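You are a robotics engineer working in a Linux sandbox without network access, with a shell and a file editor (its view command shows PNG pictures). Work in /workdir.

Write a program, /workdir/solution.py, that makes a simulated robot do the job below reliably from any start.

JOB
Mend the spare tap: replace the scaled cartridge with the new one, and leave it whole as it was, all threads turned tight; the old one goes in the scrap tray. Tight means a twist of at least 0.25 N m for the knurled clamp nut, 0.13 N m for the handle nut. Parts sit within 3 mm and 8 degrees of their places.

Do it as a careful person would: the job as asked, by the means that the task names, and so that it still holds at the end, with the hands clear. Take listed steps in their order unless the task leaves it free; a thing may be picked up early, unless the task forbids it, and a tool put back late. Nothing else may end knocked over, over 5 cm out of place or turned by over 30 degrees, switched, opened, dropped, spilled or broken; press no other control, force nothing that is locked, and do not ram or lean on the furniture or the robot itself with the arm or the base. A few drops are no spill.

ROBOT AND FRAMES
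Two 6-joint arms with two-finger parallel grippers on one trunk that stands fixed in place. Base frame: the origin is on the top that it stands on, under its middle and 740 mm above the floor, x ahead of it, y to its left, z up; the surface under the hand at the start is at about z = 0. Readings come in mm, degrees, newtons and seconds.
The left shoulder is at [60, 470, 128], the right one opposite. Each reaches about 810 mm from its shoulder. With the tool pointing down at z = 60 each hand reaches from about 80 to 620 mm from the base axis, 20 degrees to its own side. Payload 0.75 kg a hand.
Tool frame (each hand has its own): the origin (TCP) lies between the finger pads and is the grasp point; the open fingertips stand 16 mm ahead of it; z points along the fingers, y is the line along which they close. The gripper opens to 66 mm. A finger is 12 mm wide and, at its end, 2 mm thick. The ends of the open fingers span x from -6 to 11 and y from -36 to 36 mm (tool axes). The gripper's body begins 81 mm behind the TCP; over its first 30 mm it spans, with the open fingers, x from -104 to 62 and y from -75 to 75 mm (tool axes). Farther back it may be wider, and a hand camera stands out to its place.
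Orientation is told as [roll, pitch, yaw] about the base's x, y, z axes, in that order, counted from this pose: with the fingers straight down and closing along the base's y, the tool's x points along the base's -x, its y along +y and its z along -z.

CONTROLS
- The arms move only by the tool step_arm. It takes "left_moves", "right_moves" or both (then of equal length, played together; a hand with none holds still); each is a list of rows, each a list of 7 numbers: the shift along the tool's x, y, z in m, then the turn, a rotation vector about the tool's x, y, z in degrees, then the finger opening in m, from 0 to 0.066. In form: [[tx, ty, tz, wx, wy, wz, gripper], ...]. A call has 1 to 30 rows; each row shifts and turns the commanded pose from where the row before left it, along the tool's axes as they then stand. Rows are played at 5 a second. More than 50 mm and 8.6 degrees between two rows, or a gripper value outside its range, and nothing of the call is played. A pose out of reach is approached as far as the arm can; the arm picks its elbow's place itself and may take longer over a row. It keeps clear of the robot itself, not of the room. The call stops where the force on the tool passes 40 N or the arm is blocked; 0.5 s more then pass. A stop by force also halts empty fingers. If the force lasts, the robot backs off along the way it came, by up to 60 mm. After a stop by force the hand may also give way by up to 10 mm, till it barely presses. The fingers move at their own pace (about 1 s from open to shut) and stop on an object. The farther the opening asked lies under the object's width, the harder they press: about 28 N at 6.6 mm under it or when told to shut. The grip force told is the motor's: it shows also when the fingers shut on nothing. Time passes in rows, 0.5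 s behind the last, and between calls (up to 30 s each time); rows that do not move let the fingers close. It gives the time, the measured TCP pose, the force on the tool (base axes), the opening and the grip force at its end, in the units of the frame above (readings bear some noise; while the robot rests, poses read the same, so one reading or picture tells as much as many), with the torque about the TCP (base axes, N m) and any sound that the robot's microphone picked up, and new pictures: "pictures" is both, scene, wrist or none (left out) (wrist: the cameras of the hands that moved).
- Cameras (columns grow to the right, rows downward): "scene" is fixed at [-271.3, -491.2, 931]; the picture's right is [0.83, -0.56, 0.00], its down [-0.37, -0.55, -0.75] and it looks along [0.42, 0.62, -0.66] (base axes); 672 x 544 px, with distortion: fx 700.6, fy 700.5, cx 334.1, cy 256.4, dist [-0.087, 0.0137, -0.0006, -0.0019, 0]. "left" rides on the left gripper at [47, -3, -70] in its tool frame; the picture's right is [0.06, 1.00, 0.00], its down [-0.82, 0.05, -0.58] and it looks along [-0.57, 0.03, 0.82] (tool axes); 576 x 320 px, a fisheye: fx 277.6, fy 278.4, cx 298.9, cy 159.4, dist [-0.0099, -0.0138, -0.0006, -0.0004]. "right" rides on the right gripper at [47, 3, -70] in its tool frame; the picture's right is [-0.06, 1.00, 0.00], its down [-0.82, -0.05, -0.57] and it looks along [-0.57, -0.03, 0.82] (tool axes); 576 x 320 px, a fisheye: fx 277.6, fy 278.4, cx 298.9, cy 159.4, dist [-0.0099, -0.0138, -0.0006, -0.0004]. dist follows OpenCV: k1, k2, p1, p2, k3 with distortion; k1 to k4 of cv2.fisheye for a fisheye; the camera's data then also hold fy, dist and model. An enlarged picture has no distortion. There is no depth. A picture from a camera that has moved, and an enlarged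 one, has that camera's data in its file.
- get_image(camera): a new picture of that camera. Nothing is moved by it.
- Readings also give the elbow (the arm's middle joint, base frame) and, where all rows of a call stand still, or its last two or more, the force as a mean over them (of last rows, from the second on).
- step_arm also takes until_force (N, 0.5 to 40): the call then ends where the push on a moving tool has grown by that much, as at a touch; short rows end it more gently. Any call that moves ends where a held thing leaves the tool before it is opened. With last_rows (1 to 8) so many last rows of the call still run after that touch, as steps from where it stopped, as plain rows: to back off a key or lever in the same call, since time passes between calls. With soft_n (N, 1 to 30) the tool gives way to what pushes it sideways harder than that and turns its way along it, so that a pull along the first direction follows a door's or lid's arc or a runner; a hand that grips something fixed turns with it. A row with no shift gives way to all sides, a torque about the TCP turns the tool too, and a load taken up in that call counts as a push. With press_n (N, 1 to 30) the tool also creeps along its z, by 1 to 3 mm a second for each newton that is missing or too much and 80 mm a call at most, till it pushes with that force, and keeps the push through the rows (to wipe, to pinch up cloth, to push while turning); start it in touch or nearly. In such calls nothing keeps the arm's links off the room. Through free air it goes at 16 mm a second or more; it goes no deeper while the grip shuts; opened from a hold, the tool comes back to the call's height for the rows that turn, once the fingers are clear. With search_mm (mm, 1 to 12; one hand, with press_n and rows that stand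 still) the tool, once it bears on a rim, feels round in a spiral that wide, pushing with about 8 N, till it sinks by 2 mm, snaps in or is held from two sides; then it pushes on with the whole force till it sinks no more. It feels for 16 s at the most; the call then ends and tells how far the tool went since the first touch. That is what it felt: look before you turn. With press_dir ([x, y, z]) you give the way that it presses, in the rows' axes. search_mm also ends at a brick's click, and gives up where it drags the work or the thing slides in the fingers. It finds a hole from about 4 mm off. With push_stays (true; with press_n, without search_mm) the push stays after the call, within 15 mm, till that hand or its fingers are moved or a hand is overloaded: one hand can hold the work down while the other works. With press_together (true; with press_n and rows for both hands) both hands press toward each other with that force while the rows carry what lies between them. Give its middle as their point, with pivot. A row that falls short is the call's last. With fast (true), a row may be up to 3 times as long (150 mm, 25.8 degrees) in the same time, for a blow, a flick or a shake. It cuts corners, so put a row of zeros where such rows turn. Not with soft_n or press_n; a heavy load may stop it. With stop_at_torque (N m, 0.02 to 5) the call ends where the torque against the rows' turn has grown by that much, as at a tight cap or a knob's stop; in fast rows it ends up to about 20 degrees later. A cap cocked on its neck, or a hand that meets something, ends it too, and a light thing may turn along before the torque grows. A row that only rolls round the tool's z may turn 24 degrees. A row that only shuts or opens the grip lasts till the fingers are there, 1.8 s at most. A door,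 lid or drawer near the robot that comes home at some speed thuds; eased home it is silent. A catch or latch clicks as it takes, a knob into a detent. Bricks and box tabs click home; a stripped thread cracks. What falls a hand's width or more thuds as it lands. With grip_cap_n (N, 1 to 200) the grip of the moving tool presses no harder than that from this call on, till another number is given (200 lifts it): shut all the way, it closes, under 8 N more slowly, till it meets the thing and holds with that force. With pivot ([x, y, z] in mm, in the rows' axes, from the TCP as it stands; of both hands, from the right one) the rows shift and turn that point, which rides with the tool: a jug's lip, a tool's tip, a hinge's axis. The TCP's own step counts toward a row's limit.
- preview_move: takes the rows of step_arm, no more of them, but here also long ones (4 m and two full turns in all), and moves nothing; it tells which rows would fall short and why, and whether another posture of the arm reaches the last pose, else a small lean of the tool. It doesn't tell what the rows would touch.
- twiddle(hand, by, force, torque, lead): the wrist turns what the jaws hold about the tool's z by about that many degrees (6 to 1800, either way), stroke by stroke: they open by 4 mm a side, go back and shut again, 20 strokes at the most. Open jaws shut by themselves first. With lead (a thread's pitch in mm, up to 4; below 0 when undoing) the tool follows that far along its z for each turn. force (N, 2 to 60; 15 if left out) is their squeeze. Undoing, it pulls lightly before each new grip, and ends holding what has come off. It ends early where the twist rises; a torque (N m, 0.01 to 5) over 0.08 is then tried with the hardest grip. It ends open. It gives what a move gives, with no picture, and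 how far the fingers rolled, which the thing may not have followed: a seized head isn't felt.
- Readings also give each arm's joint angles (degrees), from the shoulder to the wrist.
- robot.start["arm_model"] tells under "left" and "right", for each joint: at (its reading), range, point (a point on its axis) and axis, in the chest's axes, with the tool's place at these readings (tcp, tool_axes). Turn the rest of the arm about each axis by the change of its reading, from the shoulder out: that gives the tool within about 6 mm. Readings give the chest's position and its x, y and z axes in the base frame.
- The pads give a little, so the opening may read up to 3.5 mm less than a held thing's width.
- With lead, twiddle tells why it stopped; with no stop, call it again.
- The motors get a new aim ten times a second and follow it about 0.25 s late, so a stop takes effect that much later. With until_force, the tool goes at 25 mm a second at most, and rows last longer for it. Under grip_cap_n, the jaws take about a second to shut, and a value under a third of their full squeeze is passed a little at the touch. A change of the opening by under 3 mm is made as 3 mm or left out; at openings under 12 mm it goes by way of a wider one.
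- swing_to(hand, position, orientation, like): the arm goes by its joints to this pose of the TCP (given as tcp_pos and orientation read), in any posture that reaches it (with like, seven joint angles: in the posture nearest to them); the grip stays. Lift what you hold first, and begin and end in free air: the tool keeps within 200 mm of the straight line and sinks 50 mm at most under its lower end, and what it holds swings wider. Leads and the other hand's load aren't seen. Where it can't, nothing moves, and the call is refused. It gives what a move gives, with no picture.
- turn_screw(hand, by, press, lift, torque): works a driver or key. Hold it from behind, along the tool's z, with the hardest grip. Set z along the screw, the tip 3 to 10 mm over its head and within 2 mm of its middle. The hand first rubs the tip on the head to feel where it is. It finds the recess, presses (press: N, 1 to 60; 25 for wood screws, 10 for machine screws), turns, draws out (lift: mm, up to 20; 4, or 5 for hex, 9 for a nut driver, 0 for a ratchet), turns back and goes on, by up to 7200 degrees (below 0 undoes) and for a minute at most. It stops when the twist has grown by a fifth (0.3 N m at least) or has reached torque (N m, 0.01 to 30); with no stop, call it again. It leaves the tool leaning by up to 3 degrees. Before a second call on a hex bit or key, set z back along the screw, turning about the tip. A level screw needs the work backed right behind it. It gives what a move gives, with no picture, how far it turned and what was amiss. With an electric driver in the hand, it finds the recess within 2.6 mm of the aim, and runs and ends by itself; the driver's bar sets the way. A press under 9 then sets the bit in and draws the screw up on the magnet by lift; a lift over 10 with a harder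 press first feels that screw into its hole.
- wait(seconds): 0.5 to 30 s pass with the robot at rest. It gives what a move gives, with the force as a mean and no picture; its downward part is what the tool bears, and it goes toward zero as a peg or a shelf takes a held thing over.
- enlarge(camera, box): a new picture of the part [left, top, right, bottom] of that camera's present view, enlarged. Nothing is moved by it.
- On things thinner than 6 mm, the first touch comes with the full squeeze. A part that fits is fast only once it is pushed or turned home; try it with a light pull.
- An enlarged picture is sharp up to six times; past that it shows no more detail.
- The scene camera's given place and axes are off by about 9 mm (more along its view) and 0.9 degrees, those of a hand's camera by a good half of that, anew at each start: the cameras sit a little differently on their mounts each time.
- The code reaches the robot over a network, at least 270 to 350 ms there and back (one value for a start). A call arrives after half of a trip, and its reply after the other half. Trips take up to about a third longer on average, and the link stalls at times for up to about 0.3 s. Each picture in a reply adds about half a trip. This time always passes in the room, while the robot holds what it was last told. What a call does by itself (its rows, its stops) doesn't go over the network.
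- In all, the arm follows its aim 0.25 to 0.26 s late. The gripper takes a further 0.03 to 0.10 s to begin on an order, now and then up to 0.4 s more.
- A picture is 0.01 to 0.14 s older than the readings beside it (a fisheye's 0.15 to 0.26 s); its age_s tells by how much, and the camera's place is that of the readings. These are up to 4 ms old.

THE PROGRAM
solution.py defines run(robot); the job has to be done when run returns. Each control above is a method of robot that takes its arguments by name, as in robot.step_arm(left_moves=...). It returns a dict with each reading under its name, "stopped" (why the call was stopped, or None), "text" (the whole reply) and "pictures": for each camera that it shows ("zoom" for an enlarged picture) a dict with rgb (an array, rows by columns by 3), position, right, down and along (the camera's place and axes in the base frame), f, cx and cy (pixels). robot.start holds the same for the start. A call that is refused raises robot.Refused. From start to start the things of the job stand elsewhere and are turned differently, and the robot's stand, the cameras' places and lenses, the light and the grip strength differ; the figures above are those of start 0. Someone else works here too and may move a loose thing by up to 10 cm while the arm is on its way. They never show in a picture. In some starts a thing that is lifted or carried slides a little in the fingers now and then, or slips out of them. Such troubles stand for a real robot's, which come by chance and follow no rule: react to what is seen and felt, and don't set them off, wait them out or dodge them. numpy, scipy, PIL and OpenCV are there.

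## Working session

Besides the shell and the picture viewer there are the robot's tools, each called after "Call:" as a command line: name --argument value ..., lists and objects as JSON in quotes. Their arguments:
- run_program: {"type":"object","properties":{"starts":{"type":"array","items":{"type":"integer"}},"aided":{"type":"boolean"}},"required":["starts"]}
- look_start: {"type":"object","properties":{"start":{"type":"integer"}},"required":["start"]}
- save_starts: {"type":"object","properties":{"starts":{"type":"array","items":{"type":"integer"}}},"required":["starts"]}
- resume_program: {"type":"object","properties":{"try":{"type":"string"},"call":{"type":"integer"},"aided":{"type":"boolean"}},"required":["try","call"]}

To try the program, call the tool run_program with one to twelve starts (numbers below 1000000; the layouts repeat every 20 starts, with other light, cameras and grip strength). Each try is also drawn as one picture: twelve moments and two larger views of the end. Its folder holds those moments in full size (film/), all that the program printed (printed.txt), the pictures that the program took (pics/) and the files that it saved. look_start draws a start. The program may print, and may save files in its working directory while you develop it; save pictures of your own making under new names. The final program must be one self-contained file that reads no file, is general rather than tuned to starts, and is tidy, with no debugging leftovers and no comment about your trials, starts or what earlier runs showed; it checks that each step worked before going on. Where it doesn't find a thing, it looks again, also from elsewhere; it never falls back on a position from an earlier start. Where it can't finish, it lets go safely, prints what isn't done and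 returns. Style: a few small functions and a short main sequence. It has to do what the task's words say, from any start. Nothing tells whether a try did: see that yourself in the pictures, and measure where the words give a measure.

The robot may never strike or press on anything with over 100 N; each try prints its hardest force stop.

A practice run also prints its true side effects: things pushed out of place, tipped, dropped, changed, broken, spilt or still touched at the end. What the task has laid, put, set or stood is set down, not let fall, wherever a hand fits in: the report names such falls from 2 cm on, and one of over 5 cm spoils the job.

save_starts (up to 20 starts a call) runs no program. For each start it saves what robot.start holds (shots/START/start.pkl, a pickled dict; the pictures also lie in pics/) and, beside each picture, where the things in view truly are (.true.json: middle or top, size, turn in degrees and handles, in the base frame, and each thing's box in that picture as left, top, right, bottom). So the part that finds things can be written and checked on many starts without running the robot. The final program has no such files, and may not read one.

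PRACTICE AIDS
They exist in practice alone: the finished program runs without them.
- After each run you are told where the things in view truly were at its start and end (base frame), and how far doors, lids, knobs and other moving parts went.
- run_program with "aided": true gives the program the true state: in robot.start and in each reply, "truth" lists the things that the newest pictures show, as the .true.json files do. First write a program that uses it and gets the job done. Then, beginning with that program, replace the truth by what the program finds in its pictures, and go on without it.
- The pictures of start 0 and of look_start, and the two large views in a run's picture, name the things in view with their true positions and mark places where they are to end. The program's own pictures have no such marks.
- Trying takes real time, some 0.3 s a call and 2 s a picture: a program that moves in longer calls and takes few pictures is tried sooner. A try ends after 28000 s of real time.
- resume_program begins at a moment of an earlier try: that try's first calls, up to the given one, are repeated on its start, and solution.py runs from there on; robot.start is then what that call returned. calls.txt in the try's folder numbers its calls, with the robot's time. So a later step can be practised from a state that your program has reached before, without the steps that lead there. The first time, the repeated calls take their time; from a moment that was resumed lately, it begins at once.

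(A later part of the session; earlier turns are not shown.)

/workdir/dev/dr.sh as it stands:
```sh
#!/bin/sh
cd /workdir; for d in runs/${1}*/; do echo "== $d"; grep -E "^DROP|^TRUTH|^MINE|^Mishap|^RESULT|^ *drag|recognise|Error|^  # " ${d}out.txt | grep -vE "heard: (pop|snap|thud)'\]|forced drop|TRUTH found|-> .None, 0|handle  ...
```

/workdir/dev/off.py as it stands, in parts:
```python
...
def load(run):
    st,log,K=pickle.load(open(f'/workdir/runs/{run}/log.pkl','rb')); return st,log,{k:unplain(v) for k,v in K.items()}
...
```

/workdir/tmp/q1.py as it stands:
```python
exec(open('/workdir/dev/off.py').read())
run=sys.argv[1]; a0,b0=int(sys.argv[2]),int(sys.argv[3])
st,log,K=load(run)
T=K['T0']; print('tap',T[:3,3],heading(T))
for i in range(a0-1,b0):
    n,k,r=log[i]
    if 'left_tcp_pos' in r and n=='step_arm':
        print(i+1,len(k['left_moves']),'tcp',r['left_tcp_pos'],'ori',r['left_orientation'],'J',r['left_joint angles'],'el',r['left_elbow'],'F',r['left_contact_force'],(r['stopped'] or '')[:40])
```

Call:
run_program --starts '[100,101,102,103,104,105,106,107,108,109,110,111]' --aided true

```text
start 100: the program ran to its end; ended at 1388 s after 663 calls; force stops 0; side effects: tp lever was dropped, not set down; picture: runs/049_start100/film.png
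truly, at the start (base frame, mm): new cartridge middle [69.0, 69.0, 41.0], turned -1.0 degrees; tap handle middle [270.0, 237.0, 154.0], turned -180.0 degrees; dome cover middle [270.0, 202.0, 117.0], turned 180.0 degrees; handle nut middle [270.0, 203.0, 174.0], turned -180.0 degrees; scrap top [287.0, -13.0, 4.0], turned 125.0 degrees; water filter base middle [270.0, -518.0, 34.0], turned -90.0 degrees; housing seal middle [405.0, -427.0, 19.0], turned -90.0 degrees; housing seal middle [405.0, -517.0, 19.0], turned -90.0 degrees; sediment cartridge middle [305.0, -282.0, 50.0], turned -90.0 degrees; seal rest middle [405.0, -517.0, 8.0], turned -90.0 degrees; spare tap body middle [270.0, 243.0, 58.0], turned 180.0 degrees; carbon cartridge middle [205.0, -282.0, 50.0], turned -90.0 degrees; mineral cartridge middle [405.0, -282.0, 50.0], turned -90.0 degrees; housing seal middle [405.0, -607.0, 19.0], turned -90.0 degrees; leaflet middle [576.0, -517.0, 133.0], turned -90.0 degrees; flow knob middle [325.0, -203.0, 13.0], turned -90.0 degrees
truly, at the end (base frame, mm): new cartridge middle [69.0, 69.0, 41.0], turned -1.0 degrees; tap handle middle [66.0, 232.0, 9.0], turned 142.0 degrees; dome cover middle [270.0, 203.0, 117.0], turned 180.0 degrees; handle nut middle [288.0, 493.0, 9.0], turned -91.0 degrees; scaled cartridge middle [270.0, 205.0, 132.0], turned -180.0 degrees; scrap top [287.0, -13.0, 4.0], turned 125.0 degrees; spare tap body middle [270.0, 243.0, 58.0], turned 180.0 degrees; water filter base middle [270.0, -518.0, 34.0], turned -90.0 degrees; housing seal middle [405.0, -427.0, 19.0], turned -90.0 degrees; housing seal middle [405.0, -517.0, 19.0], turned -90.0 degrees; sediment cartridge middle [305.0, -282.0, 50.0], turned -90.0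 degrees; scrap tray middle [287.0, -13.0, 11.0], turned 125.0 degrees; seal rest middle [405.0, -517.0, 8.0], turned -90.0 degrees; carbon cartridge middle [205.0, -282.0, 50.0], turned -90.0 degrees; mineral cartridge middle [405.0, -282.0, 50.0], turned -90.0 degrees; housing seal middle [405.0, -607.0, 19.0], turned -90.0 degrees

start 101: the program ran to its end; ended at 1189 s after 480 calls; force stops 1, the hardest at 52 N; side effects: tp lever was dropped, not set down; picture: runs/049_start101/film.png
truly, at the start (base frame, mm): new cartridge middle [110.0, 24.0, 41.0], turned -101.0 degrees; tap handle middle [270.0, 187.0, 154.0], turned -180.0 degrees; dome cover middle [270.0, 152.0, 117.0], turned 180.0 degrees; handle nut middle [270.0, 153.0, 174.0], turned -180.0 degrees; scrap top [343.0, -82.0, 4.0], turned -56.0 degrees; sediment cartridge middle [305.0, -332.0, 50.0], turned -90.0 degrees; water filter base middle [270.0, -568.0, 34.0], turned -90.0 degrees; carbon cartridge middle [205.0, -332.0, 50.0], turned -90.0 degrees; mineral cartridge middle [405.0, -332.0, 50.0], turned -90.0 degrees; housing seal middle [405.0, -477.0, 19.0], turned -90.0 degrees; spare tap body middle [270.0, 193.0, 58.0], turned 180.0 degrees; housing seal middle [405.0, -567.0, 19.0], turned -90.0 degrees; seal rest middle [405.0, -567.0, 8.0], turned -90.0 degrees; leaflet middle [576.0, -567.0, 133.0], turned -90.0 degrees; housing seal middle [405.0, -658.0, 19.0], turned -90.0 degrees; flow knob middle [325.0, -253.0, 13.0], turned -90.0 degrees
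truly, at the end (base frame, mm): new cartridge middle [110.0, 24.0, 41.0], turned -101.0 degrees; stop ring middle [270.0, 153.0, 132.0], turned -180.0 degrees; tap handle middle [200.0, 332.0, 9.0], turned 172.0 degrees; dome cover middle [270.0, 153.0, 117.0], turned 180.0 degrees; handle nut middle [282.0, 441.0, 9.0], turned -87.0 degrees; scaled cartridge middle [270.0, 155.0, 132.0], turned -180.0 degrees; scrap top [343.0, -82.0, 4.0], turned -56.0 degrees; spare tap body middle [270.0, 193.0, 58.0], turned 180.0 degrees; sediment cartridge middle [305.0, -332.0, 50.0], turned -90.0 degrees; water filter base middle [270.0, -568.0, 34.0], turned -90.0 degrees; carbon cartridge middle [205.0, -332.0, 50.0], turned -90.0 degrees; mineral cartridge middle [405.0, -332.0, 50.0], turned -90.0 degrees; housing seal middle [405.0, -477.0, 19.0], turned -90.0 degrees; housing seal middle [405.0, -567.0, 19.0], turned -90.0 degrees; seal rest middle [405.0, -567.0, 8.0], turned -90.0 degrees; leaflet middle [576.0, -567.0, 133.0], turned -90.0 degrees

start 102: the program ran to its end; ended at 879 s after 379 calls; force stops 0; side effects: tp lever was dropped, not set down; picture: runs/049_start102/film.png
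truly, at the start (base frame, mm): new cartridge middle [136.0, 37.0, 41.0], turned -163.0 degrees; tap handle middle [320.0, 237.0, 154.0], turned -180.0 degrees; dome cover middle [320.0, 202.0, 117.0], turned 180.0 degrees; handle nut middle [320.0, 203.0, 174.0], turned -180.0 degrees; scrap top [327.0, -46.0, 4.0], turned -112.0 degrees; water filter base middle [320.0, -518.0, 34.0], turned -90.0 degrees; carbon cartridge middle [255.0, -282.0, 50.0], turned -90.0 degrees; sediment cartridge middle [355.0, -282.0, 50.0], turned -90.0 degrees; housing seal middle [455.0, -427.0, 19.0], turned -90.0 degrees; housing seal middle [455.0, -517.0, 19.0], turned -90.0 degrees; spare tap body middle [320.0, 243.0, 58.0], turned 180.0 degrees; seal rest middle [455.0, -517.0, 8.0], turned -90.0 degrees; mineral cartridge middle [455.0, -282.0, 50.0], turned -90.0 degrees; housing seal middle [455.0, -607.0, 19.0], turned -90.0 degrees; leaflet middle [626.0, -517.0, 133.0], turned -90.0 degrees; inlet elbow middle [275.0, -194.0, 18.0], turned -90.0 degrees
truly, at the end (base frame, mm): new cartridge middle [136.0, 37.0, 41.0], turned -163.0 degrees; stop ring middle [320.0, 203.0, 132.0], turned -180.0 degrees; tap handle middle [117.0, 231.0, 9.0], turned 139.0 degrees; dome cover middle [320.0, 203.0, 117.0], turned 180.0 degrees; handle nut middle [334.0, 493.0, 9.0], turned -96.0 degrees; scaled cartridge middle [320.0, 205.0, 132.0], turned -180.0 degrees; scrap top [327.0, -46.0, 4.0], turned -112.0 degrees; spare tap body middle [320.0, 243.0, 58.0], turned 180.0 degrees; water filter base middle [320.0, -518.0, 34.0], turned -90.0 degrees; carbon cartridge middle [255.0, -282.0, 50.0], turned -90.0 degrees; sediment cartridge middle [355.0, -282.0, 50.0],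 turned -90.0 degrees; housing seal middle [455.0, -427.0, 19.0], turned -90.0 degrees; housing seal middle [455.0, -517.0, 19.0], turned -90.0 degrees; scrap tray middle [327.0, -46.0, 11.0], turned -112.0 degrees; seal rest middle [455.0, -517.0, 8.0], turned -90.0 degrees; small plastic tub middle [155.0, -137.0, 32.0], turned -85.0 degrees

start 103: the program ran to its end; ended at 1201 s after 524 calls; force stops 0; side effects: tp lever was dropped, not set down; picture: runs/049_start103/film.png
truly, at the start (base frame, mm): new cartridge middle [224.0, -13.0, 41.0], turned -42.0 degrees; tap handle middle [270.0, 187.0, 154.0], turned -180.0 degrees; dome cover middle [270.0, 152.0, 117.0], turned 180.0 degrees; handle nut middle [270.0, 153.0, 174.0], turned -180.0 degrees; scrap top [361.0, -62.0, 4.0], turned -88.0 degrees; leaflet middle [549.0, 255.0, 133.0], turned -86.0 degrees; sediment cartridge middle [305.0, -332.0, 50.0], turned -90.0 degrees; water filter base middle [270.0, -568.0, 34.0], turned -90.0 degrees; carbon cartridge middle [205.0, -332.0, 50.0], turned -90.0 degrees; housing seal middle [405.0, -477.0, 19.0], turned -90.0 degrees; mineral cartridge middle [405.0, -332.0, 50.0], turned -90.0 degrees; housing seal middle [405.0, -567.0, 19.0], turned -90.0 degrees; spare tap body middle [270.0, 193.0, 58.0], turned 180.0 degrees; seal rest middle [405.0, -567.0, 8.0], turned -90.0 degrees; housing seal middle [405.0, -658.0, 19.0], turned -90.0 degrees; leaflet middle [576.0, -567.0, 133.0], turned -90.0 degrees
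truly, at the end (base frame, mm): new cartridge middle [224.0, -13.0, 41.0], turned -42.0 degrees; tap handle middle [67.0, 181.0, 9.0], turned 141.0 degrees; dome cover middle [270.0, 153.0, 117.0], turned -180.0 degrees; handle nut middle [288.0, 442.0, 9.0], turned -85.0 degrees; scaled cartridge middle [270.0, 155.0, 132.0], turned -180.0 degrees; scrap top [361.0, -62.0, 4.0], turned -88.0 degrees; spare tap body middle [270.0, 193.0, 58.0], turned -180.0 degrees; sediment cartridge middle [305.0, -332.0, 50.0], turned -90.0 degrees; water filter base middle [270.0, -568.0, 34.0], turned -90.0 degrees; carbon cartridge middle [205.0, -332.0, 50.0], turned -90.0 degrees; housing seal middle [405.0, -477.0, 19.0], turned -90.0 degrees; mineral cartridge middle [405.0, -332.0, 50.0], turned -90.0 degrees; housing seal middle [405.0, -567.0, 19.0], turned -90.0 degrees; seal rest middle [405.0, -567.0, 8.0], turned -90.0 degrees; small plastic tub middle [105.0, -187.0, 32.0], turned -85.0 degrees; housing seal middle [405.0, -658.0, 19.0], turned -90.0 degrees

start 104: the program ran to its end; ended at 1490 s after 656 calls; force stops 0; side effects: tp lever was dropped, not set down; picture: runs/049_start104/film.png
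truly, at the start (base frame, mm): new cartridge middle [154.0, 23.0, 41.0], turned -43.0 degrees; tap handle middle [270.0, 187.0, 154.0], turned -180.0 degrees; dome cover middle [270.0, 152.0, 117.0], turned 180.0 degrees; handle nut middle [270.0, 153.0, 174.0], turned -180.0 degrees; scrap top [299.0, -78.0, 4.0], turned 133.0 degrees; spare tap body middle [270.0, 193.0, 58.0], turned 180.0 degrees; leaflet middle [539.0, 229.0, 133.0], turned -92.0 degrees; sediment cartridge middle [305.0, -332.0, 50.0], turned -90.0 degrees; water filter base middle [270.0, -568.0, 34.0], turned -90.0 degrees; carbon cartridge middle [205.0, -332.0, 50.0], turned -90.0 degrees; mineral cartridge middle [405.0, -332.0, 50.0], turned -90.0 degrees; housing seal middle [405.0, -477.0, 19.0], turned -90.0 degrees; housing seal middle [405.0, -567.0, 19.0], turned -90.0 degrees; seal rest middle [405.0, -567.0, 8.0], turned -90.0 degrees; leaflet middle [576.0, -567.0, 133.0], turned -90.0 degrees; housing seal middle [405.0, -658.0, 19.0], turned -90.0 degrees
truly, at the end (base frame, mm): new cartridge middle [154.0, 23.0, 41.0], turned -43.0 degrees; tap handle middle [66.0, 177.0, 9.0], turned 140.0 degrees; dome cover middle [270.0, 153.0, 117.0], turned -180.0 degrees; handle nut middle [282.0, 443.0, 9.0], turned -86.0 degrees; scaled cartridge middle [270.0, 155.0, 132.0], turned -180.0 degrees; scrap top [299.0, -78.0, 4.0], turned 133.0 degrees; spare tap body middle [270.0, 193.0, 58.0], turned -180.0 degrees; sediment cartridge middle [305.0, -332.0, 50.0], turned -90.0 degrees; water filter base middle [270.0, -568.0, 34.0], turned -90.0 degrees; carbon cartridge middle [205.0, -332.0, 50.0], turned -90.0 degrees; mineral cartridge middle [405.0, -332.0, 50.0],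 turned -90.0 degrees; housing seal middle [405.0, -477.0, 19.0], turned -90.0 degrees; housing seal middle [405.0, -567.0, 19.0], turned -90.0 degrees; seal rest middle [405.0, -567.0, 8.0], turned -90.0 degrees; scrap tray middle [299.0, -78.0, 11.0], turned 133.0 degrees; small plastic tub middle [105.0, -187.0, 32.0], turned -85.0 degrees

start 105: the program ran to its end; ended at 517 s after 237 calls; force stops 0; side effects: tp lever is still touched; picture: runs/049_start105/film.png
truly, at the start (base frame, mm): new cartridge middle [170.0, 42.0, 41.0], turned 70.0 degrees; tap handle middle [270.0, 237.0, 154.0], turned -180.0 degrees; dome cover middle [270.0, 202.0, 117.0], turned 180.0 degrees; handle nut middle [270.0, 203.0, 174.0], turned -180.0 degrees; scrap top [314.0, -1.0, 4.0], turned -40.0 degrees; spare tap body middle [270.0, 243.0, 58.0], turned 180.0 degrees; water filter base middle [270.0, -518.0, 34.0], turned -90.0 degrees; housing seal middle [405.0, -427.0, 19.0], turned -90.0 degrees; housing seal middle [405.0, -517.0, 19.0], turned -90.0 degrees; sediment cartridge middle [305.0, -282.0, 50.0], turned -90.0 degrees; seal rest middle [405.0, -517.0, 8.0], turned -90.0 degrees; leaflet middle [531.0, 283.0, 133.0], turned -89.0 degrees; carbon cartridge middle [205.0, -282.0, 50.0], turned -90.0 degrees; mineral cartridge middle [405.0, -282.0, 50.0], turned -90.0 degrees; housing seal middle [405.0, -607.0, 19.0], turned -90.0 degrees; leaflet middle [576.0, -517.0, 133.0], turned -90.0 degrees
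truly, at the end (base frame, mm): new cartridge middle [170.0, 42.0, 41.0], turned 70.0 degrees; stop ring middle [269.0, 202.0, 132.0], turned 180.0 degrees; tap handle middle [202.0, 397.0, 189.0], turned 34.0 degrees; dome cover middle [269.0, 202.0, 117.0], turned 180.0 degrees; handle nut middle [285.0, 492.0, 9.0], turned -89.0 degrees; scaled cartridge middle [269.0, 204.0, 132.0], turned 180.0 degrees; scrap top [314.0, -1.0, 4.0], turned -40.0 degrees; spare tap body middle [269.0, 243.0, 58.0], turned 180.0 degrees; water filter base middle [270.0, -518.0, 34.0], turned -90.0 degrees; housing seal middle [405.0, -427.0, 19.0], turned -90.0 degrees; housing seal middle [405.0, -517.0, 19.0], turned -90.0 degrees; sediment cartridge middle [305.0, -282.0, 50.0], turned -90.0 degrees; seal rest middle [405.0, -517.0, 8.0], turned -90.0 degrees; carbon cartridge middle [205.0, -282.0, 50.0], turned -90.0 degrees; mineral cartridge middle [405.0, -282.0, 50.0], turned -90.0 degrees; housing seal middle [405.0, -607.0, 19.0], turned -90.0 degrees

start 106: the program ran to its end; ended at 807 s after 323 calls; force stops 6, the hardest at 54 N; side effects: tp lever was dropped, not set down; picture: runs/049_start106/film.png
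truly, at the start (base frame, mm): new cartridge middle [128.0, -53.0, 41.0], turned 131.0 degrees; tap handle middle [270.0, 187.0, 154.0], turned -180.0 degrees; dome cover middle [270.0, 152.0, 117.0], turned 180.0 degrees; handle nut middle [270.0, 153.0, 174.0], turned -180.0 degrees; scrap top [338.0, -22.0, 4.0], turned -85.0 degrees; sediment cartridge middle [305.0, -332.0, 50.0], turned -90.0 degrees; water filter base middle [270.0, -568.0, 34.0], turned -90.0 degrees; carbon cartridge middle [205.0, -332.0, 50.0], turned -90.0 degrees; housing seal middle [405.0, -477.0, 19.0], turned -90.0 degrees; mineral cartridge middle [405.0, -332.0, 50.0], turned -90.0 degrees; housing seal middle [405.0, -567.0, 19.0], turned -90.0 degrees; seal rest middle [405.0, -567.0, 8.0], turned -90.0 degrees; leaflet middle [545.0, 161.0, 133.0], turned -82.0 degrees; spare tap body middle [270.0, 193.0, 58.0], turned 180.0 degrees; leaflet middle [576.0, -567.0, 133.0], turned -90.0 degrees; housing seal middle [405.0, -658.0, 19.0], turned -90.0 degrees
truly, at the end (base frame, mm): new cartridge middle [128.0, -53.0, 41.0], turned 131.0 degrees; stop ring middle [270.0, 152.0, 132.0], turned -180.0 degrees; tap handle middle [232.0, 309.0, 10.0], turned -64.0 degrees; dome cover middle [270.0, 152.0, 117.0], turned 180.0 degrees; handle nut middle [284.0, 441.0, 9.0], turned -86.0 degrees; scaled cartridge middle [270.0, 155.0, 132.0], turned 180.0 degrees; scrap top [338.0, -22.0, 4.0], turned -85.0 degrees; spare tap body middle [270.0, 193.0, 58.0], turned 180.0 degrees; sediment cartridge middle [305.0, -332.0, 50.0], turned -90.0 degrees; water filter base middle [270.0, -568.0, 34.0], turned -90.0 degrees; carbon cartridge middle [205.0, -332.0, 50.0], turned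 -90.0 degrees; housing seal middle [405.0, -477.0, 19.0], turned -90.0 degrees; mineral cartridge middle [405.0, -332.0, 50.0], turned -90.0 degrees; housing seal middle [405.0, -567.0, 19.0], turned -90.0 degrees; seal rest middle [405.0, -567.0, 8.0], turned -90.0 degrees; leaflet middle [545.0, 161.0, 133.0], turned -82.0 degrees

start 107: the program ran to its end; ended at 1068 s after 601 calls; force stops 0; side effects: none; picture: runs/049_start107/film.png
truly, at the start (base frame, mm): new cartridge middle [264.0, -24.0, 41.0], turned 81.0 degrees; tap handle middle [320.0, 187.0, 154.0], turned -180.0 degrees; dome cover middle [320.0, 152.0, 117.0], turned 180.0 degrees; handle nut middle [320.0, 153.0, 174.0], turned -180.0 degrees; scrap top [428.0, -22.0, 4.0], turned -104.0 degrees; spare tap body middle [320.0, 193.0, 58.0], turned 180.0 degrees; carbon cartridge middle [255.0, -332.0, 50.0], turned -90.0 degrees; sediment cartridge middle [355.0, -332.0, 50.0], turned -90.0 degrees; water filter base middle [320.0, -568.0, 34.0], turned -90.0 degrees; mineral cartridge middle [455.0, -332.0, 50.0], turned -90.0 degrees; housing seal middle [455.0, -477.0, 19.0], turned -90.0 degrees; leaflet middle [595.0, 281.0, 133.0], turned -86.0 degrees; housing seal middle [455.0, -567.0, 19.0], turned -90.0 degrees; seal rest middle [455.0, -567.0, 8.0], turned -90.0 degrees; inlet elbow middle [275.0, -244.0, 18.0], turned -90.0 degrees; flow knob middle [375.0, -253.0, 13.0], turned -90.0 degrees
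truly, at the end (base frame, mm): new cartridge middle [264.0, -24.0, 41.0], turned 81.0 degrees; tap handle middle [115.0, 177.0, 9.0], turned 139.0 degrees; dome cover middle [320.0, 153.0, 117.0], turned 180.0 degrees; handle nut middle [331.0, 442.0, 9.0], turned -89.0 degrees; scaled cartridge middle [320.0, 155.0, 132.0], turned -180.0 degrees; scrap top [428.0, -22.0, 4.0], turned -104.0 degrees; spare tap body middle [320.0, 193.0, 58.0], turned 180.0 degrees; carbon cartridge middle [255.0, -332.0, 50.0], turned -90.0 degrees; sediment cartridge middle [355.0, -332.0, 50.0], turned -90.0 degrees; water filter base middle [320.0, -568.0, 34.0], turned -90.0 degrees; mineral cartridge middle [455.0, -332.0, 50.0], turned -90.0 degrees; housing seal middle [455.0, -477.0, 19.0], turned -90.0 degrees; small plastic tub middle [155.0, -187.0, 32.0], turned -85.0 degrees; housing seal middle [455.0, -567.0, 19.0], turned -90.0 degrees; seal rest middle [455.0, -567.0, 8.0], turned -90.0 degrees; inlet elbow middle [275.0, -244.0, 18.0], turned -90.0 degrees

start 108: the program ran to its end; ended at 1396 s after 621 calls; force stops 0; side effects: tp lever was dropped, not set down; picture: runs/049_start108/film.png
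truly, at the start (base frame, mm): new cartridge middle [340.0, 70.0, 41.0], turned -11.0 degrees; tap handle middle [270.0, 237.0, 154.0], turned -180.0 degrees; dome cover middle [270.0, 202.0, 117.0], turned 180.0 degrees; handle nut middle [270.0, 203.0, 174.0], turned -180.0 degrees; scrap top [304.0, -42.0, 4.0], turned -96.0 degrees; water filter base middle [270.0, -518.0, 34.0], turned -90.0 degrees; housing seal middle [405.0, -427.0, 19.0], turned -90.0 degrees; housing seal middle [405.0, -517.0, 19.0], turned -90.0 degrees; sediment cartridge middle [305.0, -282.0, 50.0], turned -90.0 degrees; spare tap body middle [270.0, 243.0, 58.0], turned 180.0 degrees; seal rest middle [405.0, -517.0, 8.0], turned -90.0 degrees; carbon cartridge middle [205.0, -282.0, 50.0], turned -90.0 degrees; mineral cartridge middle [405.0, -282.0, 50.0], turned -90.0 degrees; housing seal middle [405.0, -607.0, 19.0], turned -90.0 degrees; leaflet middle [576.0, -517.0, 133.0], turned -90.0 degrees; leaflet middle [561.0, 206.0, 133.0], turned -94.0 degrees
truly, at the end (base frame, mm): new cartridge middle [340.0, 70.0, 41.0], turned -11.0 degrees; tap handle middle [68.0, 231.0, 9.0], turned 140.0 degrees; dome cover middle [270.0, 203.0, 117.0], turned 180.0 degrees; handle nut middle [287.0, 493.0, 9.0], turned -89.0 degrees; scaled cartridge middle [270.0, 205.0, 132.0], turned -180.0 degrees; scrap top [304.0, -42.0, 4.0], turned -96.0 degrees; spare tap body middle [270.0, 243.0, 58.0], turned 180.0 degrees; water filter base middle [270.0, -518.0, 34.0], turned -90.0 degrees; housing seal middle [405.0, -427.0, 19.0], turned -90.0 degrees; housing seal middle [405.0, -517.0, 19.0], turned -90.0 degrees; sediment cartridge middle [305.0, -282.0, 50.0], turned -90.0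 degrees; seal rest middle [405.0, -517.0, 8.0], turned -90.0 degrees; carbon cartridge middle [205.0, -282.0, 50.0], turned -90.0 degrees; mineral cartridge middle [405.0, -282.0, 50.0], turned -90.0 degrees; housing seal middle [405.0, -607.0, 19.0], turned -90.0 degrees; small plastic tub middle [105.0, -137.0, 32.0], turned -85.0 degrees

start 109: the program ran to its end; ended at 989 s after 416 calls; force stops 1, the hardest at 68 N; side effects: tp lever is still touched; tp lever was dropped, not set down; picture: runs/049_start109/film.png
truly, at the start (base frame, mm): new cartridge middle [312.0, 60.0, 41.0], turned -24.0 degrees; tap handle middle [320.0, 237.0, 154.0], turned -180.0 degrees; dome cover middle [320.0, 202.0, 117.0], turned 180.0 degrees; handle nut middle [320.0, 203.0, 174.0], turned -180.0 degrees; scrap top [331.0, -80.0, 4.0], turned -99.0 degrees; water filter base middle [320.0, -518.0, 34.0], turned -90.0 degrees; leaflet middle [547.0, 295.0, 133.0], turned -101.0 degrees; carbon cartridge middle [255.0, -282.0, 50.0], turned -90.0 degrees; sediment cartridge middle [355.0, -282.0, 50.0], turned -90.0 degrees; housing seal middle [455.0, -427.0, 19.0], turned -90.0 degrees; housing seal middle [455.0, -517.0, 19.0], turned -90.0 degrees; spare tap body middle [320.0, 243.0, 58.0], turned 180.0 degrees; seal rest middle [455.0, -517.0, 8.0], turned -90.0 degrees; mineral cartridge middle [455.0, -282.0, 50.0], turned -90.0 degrees; housing seal middle [455.0, -607.0, 19.0], turned -90.0 degrees; leaflet middle [626.0, -517.0, 133.0], turned -90.0 degrees
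truly, at the end (base frame, mm): new cartridge middle [312.0, 60.0, 41.0], turned -24.0 degrees; tap handle middle [194.0, 185.0, 36.0], turned -151.0 degrees; dome cover middle [320.0, 203.0, 117.0], turned 180.0 degrees; handle nut middle [334.0, 494.0, 9.0], turned -95.0 degrees; scaled cartridge middle [320.0, 205.0, 132.0], turned -180.0 degrees; scrap top [331.0, -80.0, 4.0], turned -99.0 degrees; spare tap body middle [320.0, 243.0, 58.0], turned 180.0 degrees; scrap tray middle [331.0, -80.0, 11.0], turned -99.0 degrees; small plastic tub middle [155.0, -137.0, 32.0], turned -85.0 degrees; water filter base middle [320.0, -518.0, 34.0], turned -90.0 degrees; carbon cartridge middle [255.0, -282.0, 50.0], turned -90.0 degrees; sediment cartridge middle [355.0, -282.0, 50.0], turned -90.0 degrees; housing seal middle [455.0, -427.0, 19.0], turned -90.0 degrees; housing seal middle [455.0, -517.0, 19.0], turned -90.0 degrees; seal rest middle [455.0, -517.0, 8.0], turned -90.0 degrees; leaflet middle [548.0, 295.0, 133.0], turned -101.0 degrees

start 110: the program ran to its end; ended at 1477 s after 675 calls; force stops 1, the hardest at 43 N; side effects: tp lever was dropped, not set down; picture: runs/049_start110/film.png
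truly, at the start (base frame, mm): new cartridge middle [228.0, 84.0, 41.0], turned -152.0 degrees; tap handle middle [320.0, 237.0, 154.0], turned -180.0 degrees; dome cover middle [320.0, 202.0, 117.0], turned 180.0 degrees; handle nut middle [320.0, 203.0, 174.0], turned -180.0 degrees; scrap top [367.0, 1.0, 4.0], turned 32.0 degrees; water filter base middle [320.0, -518.0, 34.0], turned -90.0 degrees; carbon cartridge middle [255.0, -282.0, 50.0], turned -90.0 degrees; sediment cartridge middle [355.0, -282.0, 50.0], turned -90.0 degrees; spare tap body middle [320.0, 243.0, 58.0], turned 180.0 degrees; housing seal middle [455.0, -427.0, 19.0], turned -90.0 degrees; housing seal middle [455.0, -517.0, 19.0], turned -90.0 degrees; seal rest middle [455.0, -517.0, 8.0], turned -90.0 degrees; mineral cartridge middle [455.0, -282.0, 50.0], turned -90.0 degrees; housing seal middle [455.0, -607.0, 19.0], turned -90.0 degrees; leaflet middle [626.0, -517.0, 133.0], turned -90.0 degrees; inlet elbow middle [275.0, -194.0, 18.0], turned -90.0 degrees
truly, at the end (base frame, mm): new cartridge middle [228.0, 84.0, 41.0], turned -152.0 degrees; tap handle middle [117.0, 229.0, 9.0], turned 139.0 degrees; dome cover middle [320.0, 202.0, 117.0], turned -180.0 degrees; handle nut middle [336.0, 493.0, 9.0], turned -97.0 degrees; scaled cartridge middle [320.0, 205.0, 132.0], turned -180.0 degrees; scrap top [367.0, 1.0, 4.0], turned 32.0 degrees; spare tap body middle [320.0, 243.0, 58.0], turned -180.0 degrees; water filter base middle [320.0, -518.0, 34.0], turned -90.0 degrees; carbon cartridge middle [255.0, -282.0, 50.0], turned -90.0 degrees; sediment cartridge middle [355.0, -282.0, 50.0], turned -90.0 degrees; scrap tray middle [367.0, 1.0, 11.0], turned 32.0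 degrees; housing seal middle [455.0, -427.0, 19.0], turned -90.0 degrees; housing seal middle [455.0, -517.0, 19.0], turned -90.0 degrees; small plastic tub middle [155.0, -137.0, 32.0], turned -85.0 degrees; seal rest middle [455.0, -517.0, 8.0], turned -90.0 degrees; mineral cartridge middle [455.0, -282.0, 50.0], turned -90.0 degrees

start 111: the program ran to its end; ended at 869 s after 393 calls; force stops 0; side effects: tp lever was dropped, not set down; picture: runs/049_start111/film.png
truly, at the start (base frame, mm): new cartridge middle [317.0, -165.0, 41.0], turned -58.0 degrees; tap handle middle [320.0, 187.0, 154.0], turned -180.0 degrees; dome cover middle [320.0, 152.0, 117.0], turned 180.0 degrees; handle nut middle [320.0, 153.0, 174.0], turned -180.0 degrees; scrap top [377.0, -1.0, 4.0], turned -89.0 degrees; spare tap body middle [320.0, 193.0, 58.0], turned 180.0 degrees; carbon cartridge middle [255.0, -332.0, 50.0], turned -90.0 degrees; sediment cartridge middle [355.0, -332.0, 50.0], turned -90.0 degrees; water filter base middle [320.0, -568.0, 34.0], turned -90.0 degrees; housing seal middle [455.0, -477.0, 19.0], turned -90.0 degrees; mineral cartridge middle [455.0, -332.0, 50.0], turned -90.0 degrees; scrap tray middle [377.0, -1.0, 11.0], turned -89.0 degrees; housing seal middle [455.0, -567.0, 19.0], turned -90.0 degrees; seal rest middle [455.0, -567.0, 8.0], turned -90.0 degrees; inlet elbow middle [275.0, -244.0, 18.0], turned -90.0 degrees; flow knob middle [375.0, -253.0, 13.0], turned -90.0 degrees
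truly, at the end (base frame, mm): new cartridge middle [317.0, -165.0, 41.0], turned -58.0 degrees; tap handle middle [118.0, 181.0, 9.0], turned 140.0 degrees; dome cover middle [320.0, 153.0, 117.0], turned 180.0 degrees; handle nut middle [338.0, 442.0, 9.0], turned -92.0 degrees; scaled cartridge middle [320.0, 155.0, 132.0], turned -180.0 degrees; scrap top [377.0, -1.0, 4.0], turned -89.0 degrees; spare tap body middle [320.0, 193.0, 58.0], turned 180.0 degrees; carbon cartridge middle [255.0, -332.0, 50.0], turned -90.0 degrees; sediment cartridge middle [355.0, -332.0, 50.0], turned -90.0 degrees; water filter base middle [320.0, -568.0, 34.0], turned -90.0 degrees; scrap tray middle [377.0, -1.0, 11.0], turned -89.0 degrees; housing seal middle [455.0, -477.0, 19.0], turned -90.0 degrees; mineral cartridge middle [455.0, -332.0, 50.0], turned -90.0 degrees; housing seal middle [455.0, -567.0, 19.0], turned -90.0 degrees; small plastic tub middle [155.0, -187.0, 32.0], turned -85.0 degrees; seal rest middle [455.0, -567.0, 8.0], turned -90.0 degrees
```

```bash
cd /workdir; for d in runs/049_*/; do echo "== $d"; grep -E "^TRUTH fell|^RESULT|^Mishap|^ *drag|Error|^  # " ${d}out.txt | grep -vE "heard: (pop|snap|thud)'\]|Mishap: the arm was stopped|RESULT 0" | sed -E 's/TRUTH fell handle//; s/ t [0-9]+$//; s/  +/ /g; s/; the commanded pose is now the measured one//; s/\. / /g; s/RESULT . True/OK/; s/Mishap: //; s/ handle -> None//' | cut -c1-110 | uniq -c | sed -E 's/^ +1 //; s/^ +([0-9]+) /\1x /' | paste -s -d'|' ; done
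```

```text
== runs/049_start100/
 [-97 85 10.] tilt 177 yaw -12.0|OK n 289| [-134 72 9.] tilt 8 yaw 153.0|OK n 311| [-132 42 10.] tilt 177 yaw -32.0|OK n 547| [-118 30 10.] tilt 177 yaw -8.0|OK n 644
== runs/049_start101/
 [-100 51 28.] tilt 158 yaw -110.0|OK n 290| [-175 31 9.] tilt 8 yaw 138.0|OK n 314| [-155 -1 9.] tilt 8 yaw 154.0|OK n 338| [-177 -20 9.] tilt 8 yaw 139.0|OK n 363| [-70 179 9.] tilt 8 yaw 172.0| # 392 step_arm ["left hand out of reach, approached as far as the arm can: row 8 (row 8: the arm would meet t|the handle is not where it was.| # 425 step_arm ["left hand out of reach, approached as far as the arm can: row 5 (row 5: the arm would meet t| # 445 step_arm ['stopped in row 6 (left hand): the force on the tool passed its limit at 52 N (the readings a| # 464 step_arm ["left hand out of reach, approached as far as the arm can: row 4 (row 4: the arm would meet t| # 480 step_arm ["left hand out of reach, approached as far as the arm can: row 8 (row 8: the arm would meet t|RESULT 5 False
== runs/049_start102/
 [131 175 9.] tilt 8 yaw -78.0|OK n 178| [-115 96 9.] tilt 8 yaw 167.0|OK n 204| [-167 64 14.] tilt 90 yaw 86.0|OK n 282| [-129 56 9.] tilt 8 yaw 178.0|OK n 323| [-137 113 9.] tilt 8 yaw -114.0|OK n 358
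== runs/049_start103/
 [-128 132 9.] tilt 8 yaw -102.0|OK n 214| [-137 201 9.] tilt 8 yaw 132.0|OK n 285| [-100 115 10.] tilt 177 yaw -56.0|OK n 400| [-52 79 41.] tilt 8 yaw 167.0|OK n 474| [-134 49 9.] tilt 8 yaw 151.0|OK n 504
== runs/049_start104/
 [-111 -14 9.] tilt 8 yaw 145.0|OK n 200| [-28 64 42.] tilt 8 yaw 163.0| drag n 256| drag n 278|OK n 295| [-168 68 9.] tilt 8 yaw 142.0|the handle is not in the fingers.|OK n 352| [-113 98 10.] tilt 177 yaw 179.0|OK n 472| [-234 -17 14.] tilt 90 yaw -147.0|OK n 630
== runs/049_start105/
 [ -1 12 161.] tilt 53 yaw 179.0|OK n 165| [-84 179 14.] tilt 90 yaw -146.0|6x there is no free spot for the handle.|RESULT 2 False
== runs/049_start106/
 [-130 90 9.] tilt 8 yaw 178.0|OK n 169| [-69 182 9.] tilt 8 yaw 161.0|OK n 247| [-42 156 10.] tilt 177 yaw -62.0| # 277 step_arm ['stopped in row 2 (left hand): the force on the tool passed its limit at 48 N (the readings a| drag RAISES Trouble('the arm was stopped (stopped in row 2 (left hand): the force on the tool passed its limi| # 279 step_arm ['stopped in row 1 (left hand): the force on the tool passed its limit at 53 N (the readings a| # 299 step_arm ['stopped in row 2 (left hand): the force on the tool passed its limit at 50 N (the readings a| drag RAISES Trouble('the arm was stopped (stopped in row 2 (left hand): the force on the tool passed its limi| # 301 step_arm ['stopped in row 1 (left hand): the force on the tool passed its limit at 53 N (the readings a| # 321 step_arm ['stopped in row 2 (left hand): the force on the tool passed its limit at 49 N (the readings a| drag RAISES Trouble('the arm was stopped (stopped in row 2 (left hand): the force on the tool passed its limi| # 323 step_arm ['stopped in row 1 (left hand): the force on the tool passed its limit at 54 N (the readings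 a|RESULT 3 False
== runs/049_start107/
 [-114 10 9.] tilt 8 yaw 39.0|OK n 234| [-122 11 10.] tilt 177 yaw -42.0|the handle could not be taken.|OK n 578
== runs/049_start108/
 [-91 145 9.] tilt 8 yaw 172.0|OK n 194| [-129 -58 10.] tilt 177 yaw -71.0|OK n 325| [-116 65 9.] tilt 8 yaw 160.0|OK n 353| [-126 -3 14.] tilt 90 yaw 15.0|OK n 497| [-118 54 14.] tilt 90 yaw -100.0|OK n 599
== runs/049_start109/
 [-94 116 9.] tilt 8 yaw 142.0|the handle is not where it was.|OK n 215| [-208 22 14.] tilt 90 yaw -36.0|OK n 294| [34 86 43.] tilt 176 yaw -6.0| drag n 339| # 366 step_arm ['stopped in row 19 (left hand): the force on the tool passed its limit at 68 N (the readings |OK n 416
== runs/049_start110/
 [82 29 34.] tilt 150 yaw 77.0| # 287 step_arm ['stopped in row 5 (left hand): the held thing left the tool']|OK n 313| [-64 157 10.] tilt 177 yaw -38.0|OK n 404| [-172 -85 14.] tilt 90 yaw -141.0|OK n 490| [-98 176 10.] tilt 177 yaw -26.0| # 582 step_arm ['stopped in row 1 (left hand): the force on the tool passed its limit at 43 N (the readings a|OK n 654
== runs/049_start111/
 [-58 5 42.] tilt 8 yaw 150.0|OK n 202| [-109 -88 9.] tilt 8 yaw 46.0|OK n 243| [-172 10 9.] tilt 8 yaw 171.0|OK n 270| [-47 173 9.] tilt 8 yaw -174.0|OK n 349| [-122 36 9.] tilt 8 yaw 154.0|OK n 375
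```

```bash
cd /workdir; cat > tmp/o.sh <<'E'
#!/bin/sh
# o.sh RUN PATTERN [nth] [count]
cd /workdir; L=$(grep -n "$2" runs/$1/out.txt | sed -n "${3:-1}p" | cut -d: -f1); sed -n "$L,\$p" runs/$1/out.txt | grep -vE "^STATE|roll|sight|^MINE|TRUTH found|^   truth" | sed -E 's/ t [0-9]+$//; s/  +/ /g; s/; the commanded pose is now the measured one//; s/\. / /g; s/\(\., \.\) \(\., \.\) //' | cut -c1-${5:-170} | head -${4:-30}
E
sh tmp/o.sh 049_start101 "TRUTH fell" 5 34 260
```

```text
TRUTH fell handle [-70 179 9.] tilt 8 yaw 172.0
 recognise handle [ 92.2 170.31 0 0 0 0 ] -> (None, 0) n 375
 recognise handle [196.47 316.13 0 0 0 0 ] -> ([192.08 286.14 4.15 -6.96 1.37 -10.74], 0.59) n 388
search handle -> [192.08 286.14 4.15 -6.96 1.37 -10.74] n 388
 way_up -> ([192.08 286.14 4.15 -6.96 1.37 -10.74], [ 0 6.05 21.64 107.28 107.28 -33.83], False) n 389
 # 392 step_arm ["left hand out of reach, approached as far as the arm can: row 8 (row 8: the arm would meet the robot's body; short by 18.0 mm and 1.0 degrees)"]
 pick_up RAISES Trouble('the arm was stopped (it would meet the robot)') n 392
Mishap: the arm was stopped (it would meet the robot).
TROUBLE n 392 p [-68.3 183.6 82.46] tilt [ 0.15 -43.24] yaw -98.4 F [0.2 0.9 2.8] M [-0.01 0.13 -0.12] w 66.0 dz 0.00
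empty_hand handle -> False n 396
 recognise handle [198.46 319.13 0 0 0 0 ] -> ([191.59 286.37 3.89 -7.37 1.31 -12.37], 0.73) n 404
search handle -> [191.59 286.37 3.89 -7.37 1.31 -12.37] n 404
 way_up -> ([191.59 286.37 3.89 -7.37 1.31 -12.37], [ -1.06 -3.97 22.36 -134.84 -103.47 -17.75], False) n 405
 fit 25 handle off [ 1.55 1.24 -0.12 0.22 0.18 1.42] share 0.44
 fit 26 handle off [ 2.53 2.1 -0.1 0.06 0.07 1.12] share 0.33
 fit 27 handle off [ 1.55 1.24 -0.12 0.22 0.18 1.42] share 0.44
 fit 28 handle off [ 2.53 2.1 -0.1 0.06 0.07 1.12] share 0.33
 pick_up RAISES Trouble('the handle is not where it was') n 409
Mishap: the handle is not where it was.
TROUBLE n 409 p [-80.2 136.58 78.05] tilt [1.58 7.54] yaw -114.6 F [-0.5 0.1 2.2] M [0.16 0.01 0.03] w 66.0 dz 0.05
empty_hand handle -> False n 413
 recognise handle [198.89 319.22 0 0 0 0 ] -> ([191.72 285.77 2.62 -7.46 1.09 -11.65], 0.59) n 421
search handle -> [191.72 285.77 2.62 -7.46 1.09 -11.65] n 421
 way_up -> ([191.72 285.77 2.62 -7.46 1.09 -11.65], [ -0 75.62 29.56 113.44 113.44 -25.15], False) n 422
 # 425 step_arm ["left hand out of reach, approached as far as the arm can: row 5 (row 5: the arm would meet the robot's body; short by 19.0 mm and 0.0 degrees)"]
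 pick_up RAISES Trouble('the arm was stopped (it would meet the robot)') n 425
Mishap: the arm was stopped (it would meet the robot).
TROUBLE n 425 p [-59.97 246.98 111.08] tilt [ 0.08 -33.65] yaw -99.2 F [0.4 0.7 3.1] M [ 0.04 0.19 -0.08] w 66.0 dz 0.00
empty_hand handle -> False n 429
 recognise handle [198.58 318.73 0 0 0 0 ] -> ([191.45 286.22 4.37 -7.38 1.36 -11.89], 0.76) n 437
search handle -> [191.45 286.22 4.37 -7.38 1.36 -11.89] n 437
 way_up -> ([191.45 286.22 4.37 -7.38 1.36 -11.89], [ -1.72 -6.42 21.25 -128.81 -98.84 -28.56], False) n 438
 fit 29 handle off [ 1.21 0.08 -0.36 -0.02 0.25 1 ] share 0.47
 fit 30 handle off [ 0.3 0.69 -0.07 -0.01 -0.01 -0.04] share 0.23
```

```bash
cd /workdir; for r in "101 391 392" "101 424 425" "101 443 446" "101 463 464" "101 479 480" "106 274 279" "109 364 366" "110 580 582"; do set -- $r; echo "-- $1"; python3 tmp/q1.py 049_start$1 $2 $3 | cut -c1-220; done; python3 - <<'E'
import pickle
st=pickle.load(open('/workdir/shots/0/start.pkl','rb'))
m=st['arm_model']['left']
for k,v in m.items(): print(k,v)
E
```

```text
-- 101
tap [261.92 139.08  -1.97] -2.7341952930426032
391 12 tcp [193.5, 348.3, 209.1] ori [-2.2, -34.8, -102.1] J [4.1, -37.1, 0.0, 132.9, 34.0, 91.9, -99.9] el [-72.9, 479.9, 403.0] F [3.6, 0.0, 1.3] 
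392 10 tcp [186.3, 341.0, 69.9] ori [-1.7, -38.9, -106.5] J [3.6, -21.0, 0.0, 153.9, 41.4, 66.0, -127.3] el [7.9, 473.0, 429.1] F [0.2, 0.9, 2.8] 
-- 101
tap [261.92 139.08  -1.97] -2.7341952930426032
424 10 tcp [205.7, 410.4, 213.9] ori [-3.7, -25.8, -102.3] J [-7.1, -34.6, 0.0, 127.5, 23.1, 99.2, -109.0] el [-61.1, 455.1, 409.0] F [4.4, -0.1, 1.5] 
425 8 tcp [198.6, 407.1, 99.7] ori [-3.6, -28.7, -105.1] J [-8.5, -27.2, 0.0, 146.6, 25.0, 77.7, -123.7] el [-22.8, 458.1, 421.9] F [0.4, 0.7, 3.1] 
-- 101
tap [261.92 139.08  -1.97] -2.7341952930426032
443 2 tcp [203.0, 280.3, 78.1] ori [4.2, 23.8, -120.0] J [70.3, -7.0, 0.0, 132.2, -22.4, 69.0, -39.9] el [68.0, 449.1, 433.2] F [1.1, -0.3, 1.7] 
444 2 tcp [204.4, 279.4, 79.0] ori [4.2, 23.3, -119.1] J [69.7, -7.0, 0.0, 131.7, -21.8, 69.2, -40.0] el [68.0, 449.1, 433.2] F [-1.5, 3.7, -1.4] 
445 6 tcp [208.1, 289.8, 40.2] ori [4.2, 22.8, -118.6] J [67.9, -3.0, 0.0, 136.7, -23.6, 60.1, -37.3] el [76.2, 430.1, 430.9] F [-3.3, 1.8, 5.4] stopped in row 6 (left hand): the force 
-- 101
tap [261.92 139.08  -1.97] -2.7341952930426032
463 2 tcp [191.0, 340.4, 53.6] ori [1.7, 28.2, 73.2] J [14.0, -21.7, 0.0, 153.3, 34.2, 56.9, 65.6] el [6.0, 483.2, 429.1] F [4.9, -0.9, -0.7] 
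464 6 tcp [186.8, 322.2, 29.2] ori [1.1, 29.4, 72.3] J [19.1, -15.5, 0.0, 155.5, 41.1, 48.5, 60.9] el [39.3, 476.9, 433.2] F [0.3, 0.3, 3.0] 
-- 101
tap [261.92 139.08  -1.97] -2.7341952930426032
479 14 tcp [194.6, 350.7, 209.4] ori [2.3, 35.8, 77.1] J [2.5, -36.2, 0.0, 132.7, 34.7, 93.1, 77.7] el [-69.0, 476.1, 405.1] F [3.8, -0.4, 1.8] 
480 11 tcp [185.7, 345.2, 74.5] ori [1.6, 40.1, 72.9] J [1.2, -21.2, 0.0, 153.5, 41.1, 68.6, 50.8] el [7.1, 471.1, 429.1] F [0.1, 0.9, 2.2] 
-- 106
tap [270.25 152.5    0.31] -0.14705881217889782
274 5 tcp [222.0, 301.1, 31.4] ori [-2.1, -46.3, 16.3] J [83.9, -1.1, 0.0, 151.2, -59.5, 56.4, 145.5] el [65.9, 417.0, 429.1] F [-1.5, -1.9, 18.5] 
275 2 tcp [221.9, 301.4, 31.2] ori [-2.5, -45.3, 16.8] J [83.3, -1.8, 0.0, 151.2, -58.9, 55.7, 144.7] el [66.1, 419.9, 430.0] F [6.2, -6.8, 19.5] 
276 2 tcp [221.9, 301.6, 30.9] ori [-2.1, -45.3, 16.3] J [83.2, -1.8, 0.0, 151.3, -58.8, 55.6, 144.3] el [66.1, 419.9, 430.0] F [6.7, -10.2, 32.7] 
277 2 tcp [222.1, 302.9, 31.3] ori [-2.0, -45.5, 16.6] J [83.3, -1.8, 0.0, 151.3, -58.7, 55.9, 144.5] el [66.1, 419.9, 430.0] F [-0.2, 1.6, 2.8] stopped in row 2 (left hand): the force 
279 2 tcp [218.8, 314.9, 31.5] ori [-0.1, -45.7, 16.5] J [83.7, -2.7, 0.0, 152.5, -56.9, 57.2, 144.0] el [65.2, 425.0, 430.0] F [-0.3, 3.2, 1.5] stopped in row 1 (left hand): the force 
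-- 109
tap [305.78 204.01   0.15] -0.4980417886806663
364 10 tcp [103.6, 196.5, 84.9] ori [6.7, 42.3, 153.4] J [108.7, -14.6, 0.0, 146.9, -57.9, 49.8, -60.4] el [65.9, 486.9, 432.9] F [-1.5, -0.3, 3.3] 
366 21 tcp [107.4, 196.3, 64.8] ori [7.6, 70.8, 158.0] J [123.0, 10.4, 0.0, 149.9, -80.6, 73.1, -18.0] el [-1.0, 374.9, 411.9] F [1.2, -0.1, 4.1] stopped in row 19 (left hand): the force
-- 110
tap [326.6  210.3   -0.79] 0.4769700880455616
580 2 tcp [173.1, 225.9, 21.3] ori [-0.6, -29.5, -89.2] J [52.0, -10.6, 0.0, 153.3, 54.1, 22.1, -85.6] el [62.0, 467.1, 434.0] F [-4.9, -7.4, 24.6] 
581 2 tcp [173.4, 226.7, 21.2] ori [-1.5, -29.4, -87.9] J [51.6, -10.6, 0.0, 153.3, 54.0, 22.6, -84.7] el [62.0, 467.1, 434.0] F [-5.7, -12.2, 16.9] 
582 2 tcp [172.7, 227.6, 21.6] ori [-1.5, -29.4, -88.5] J [51.4, -10.8, 0.0, 153.3, 53.7, 23.0, -85.1] el [61.9, 468.1, 434.1] F [-1.5, 0.5, 0.3] stopped in row 1 (left hand): the force 
at [1.55, -14.67, 0.0, 93.29, -0.11, 102.22, 1.54]
range [[-175.0, 175.0], [-104.0, 70.0], [0.0, 0.0], [2.0, 178.0], [-175.0, 175.0], [-105.0, 126.0], [-175.0, 175.0]]
point [[60.0, 470.0, -48.0], [60.0, 470.0, 0.0], [60.0, 470.0, 0.0], [41.6, 470.5, 305.3], [237.6, 465.2, 344.8], [335.6, 462.5, 364.5], [334.1, 462.8, 259.8]]
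axis [[0.0, 0.0, -1.0], [0.0271, 0.9996, 0.0], [0.0, 0.0, 0.0], [0.0271, 0.9996, 0.0], [-0.98, 0.0266, -0.1973], [0.0267, 0.9996, 0.0019], [0.0146, -0.0023, 0.9999]]
slides [False, False, False, False, False, False, False]
tcp [332.8, 463.0, 164.8]
tool_axes [[-0.9999, -0.001, 0.0138], [-0.0009, 1.0, 0.0023], [-0.0138, 0.0023, -0.9999]]
```

```bash
cd /workdir; for s in 100 102 105 106 107 109; do echo $s $(grep -h "^DROP" runs/049_start$s/out.txt | sed 's/DROP at//; s/ n .*/;/'); done; sh tmp/o.sh 049_start109 "TRUTH fell" 3 42 190
```

```text
100 -22 11 40; -134 21 25; -8 -14 -20; -24 11 25;
102 9 1 -20; -147 18 25; -190 25 25; 8 -8 40; -99 34 25;
105 0 -11 -35; -164 21 40;
106 -17 25 -35; -154 12 40; -124 21 40;
107 -143 27 25; -156 11 -20;
109 -28 0 -20; -193 6 -20; 9 13 40;
TRUTH fell handle [34 86 43.] tilt 176 yaw -6.0
 fit 19 handle off [-0.07 -0 -0.01 -0.03 -0.06 1.88] share 0.21
 seen_on_tap handle -> None n 305
 recognise handle [305.63 218.1 129.73 0 0 0 ] -> ([317.08 190.19 178.93 -50.54 -18.8 37.01], 0.27) n 312
 recognise handle [313.79 248.65 0 0 0 0 ] -> ([ 337 257.32 58.91 -12.21 -174.09 8.44], 0.56) n 318
search handle -> [ 337 257.32 58.91 -12.21 -174.09 8.44] n 318
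 way_up -> None n 319
 sink -> 11.63 n 328
 recognise handle [385.29 288.36 0 0 0 0 ] -> ([ 354.98 268.68 59.23 -62.73 -166.06 11.03], 0.66) n 338
 search handle -> [ 354.98 268.68 59.23 -62.73 -166.06 11.03] n 338
 drag handle -> None n 339
 way_up -> ([ 354.98 268.68 59.23 -62.73 -166.06 11.03], [ 0 75.62 -0.16 19.61 -19.61 88.44], False) n 339
 fit 20 handle off [ 0.18 -1.84 -0.73 0.13 -0.11 -0.59] share 0.76
 fit 21 handle off [-0.28 -1.54 0.03 -0.18 -0.1 -0 ] share 0.55
 close_on -> None n 357
 fit 22 handle off [ 7.62 -0.04 0.24 0.14 4.05 0.43] share 0.50
 inspect handle -> True n 361
 lift handle [ 0 75.62 -0.16 19.61 -19.61 88.44] -> None n 361
 fit 23 handle off [ 5.17 0.03 0.04 1.08 6.9 -0.18] share 0.41
 fit 24 handle off [-10.59 0.04 -8.38 0.45 -35.61 0.65] share 0.38
 inspect handle -> True n 365
 # 366 step_arm ['stopped in row 19 (left hand): the force on the tool passed its limit at 68 N (the readings are from after the stop)']
 set_down RAISES Trouble('the arm was stopped (stopped in row 19 (left hand): the force on the tool passed its limit at 68 N (the readings are from after the stop))') n 366
 pick_up RAISES Trouble('the arm was stopped (stopped in row 19 (left hand): the force on the tool passed its limit at 68 N (the readings are from after the stop))') n 366
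Mishap: the arm was stopped (stopped in row 19 (left hand): the force on the tool passed its limit at 68 N (the readings are from after the stop)).
TROUBLE n 366 p [-192.52 -6.44 78.33] tilt [-0.47 74.7 ] yaw 151.6 F [ 1.2 -0.1 4.1] M [0.57 0.93 0.17] w 17.2 dz 0.00
 loosen -> True n 370
 fit 25 handle off [ 1.5 0.2 7.09 -0.01 -4.14 0.1 ] share 0.65
 inspect handle -> True n 374
 sink -> -5.84 n 384
 set_down -> None n 388
TRUTH set handle [-125 -19 9.] tilt 8 yaw -151.0
 recognise handle [156.39 186.46 0 0 0 0 ] -> ([198.09 155.6 3.09 -7.54 -1.78 29.15], 0.65) n 397
 search handle -> [198.09 155.6 3.09 -7.54 -1.78 29.15] n 397
empty_hand handle -> True n 399
 way_up -> ([198.09 155.6 3.09 -7.54 -1.78 29.15], [ 0 0 23 127.28 -127.28 -0 ], True) n 399
 fit 26 handle off [ 0.19 0.02 -2.02 0.49 -0.34 -0.56] share 0.79
 fit 27 handle off [ 0.53 -0.34 0.13 0.77 0.16 -0.18] share 0.46
 close_on -> None n 415
 lift handle [ 0 0 23 127.28 -127.28 -0 ] -> None n 416
pick_up -> None n 416
RESULT 3 True n 416
```

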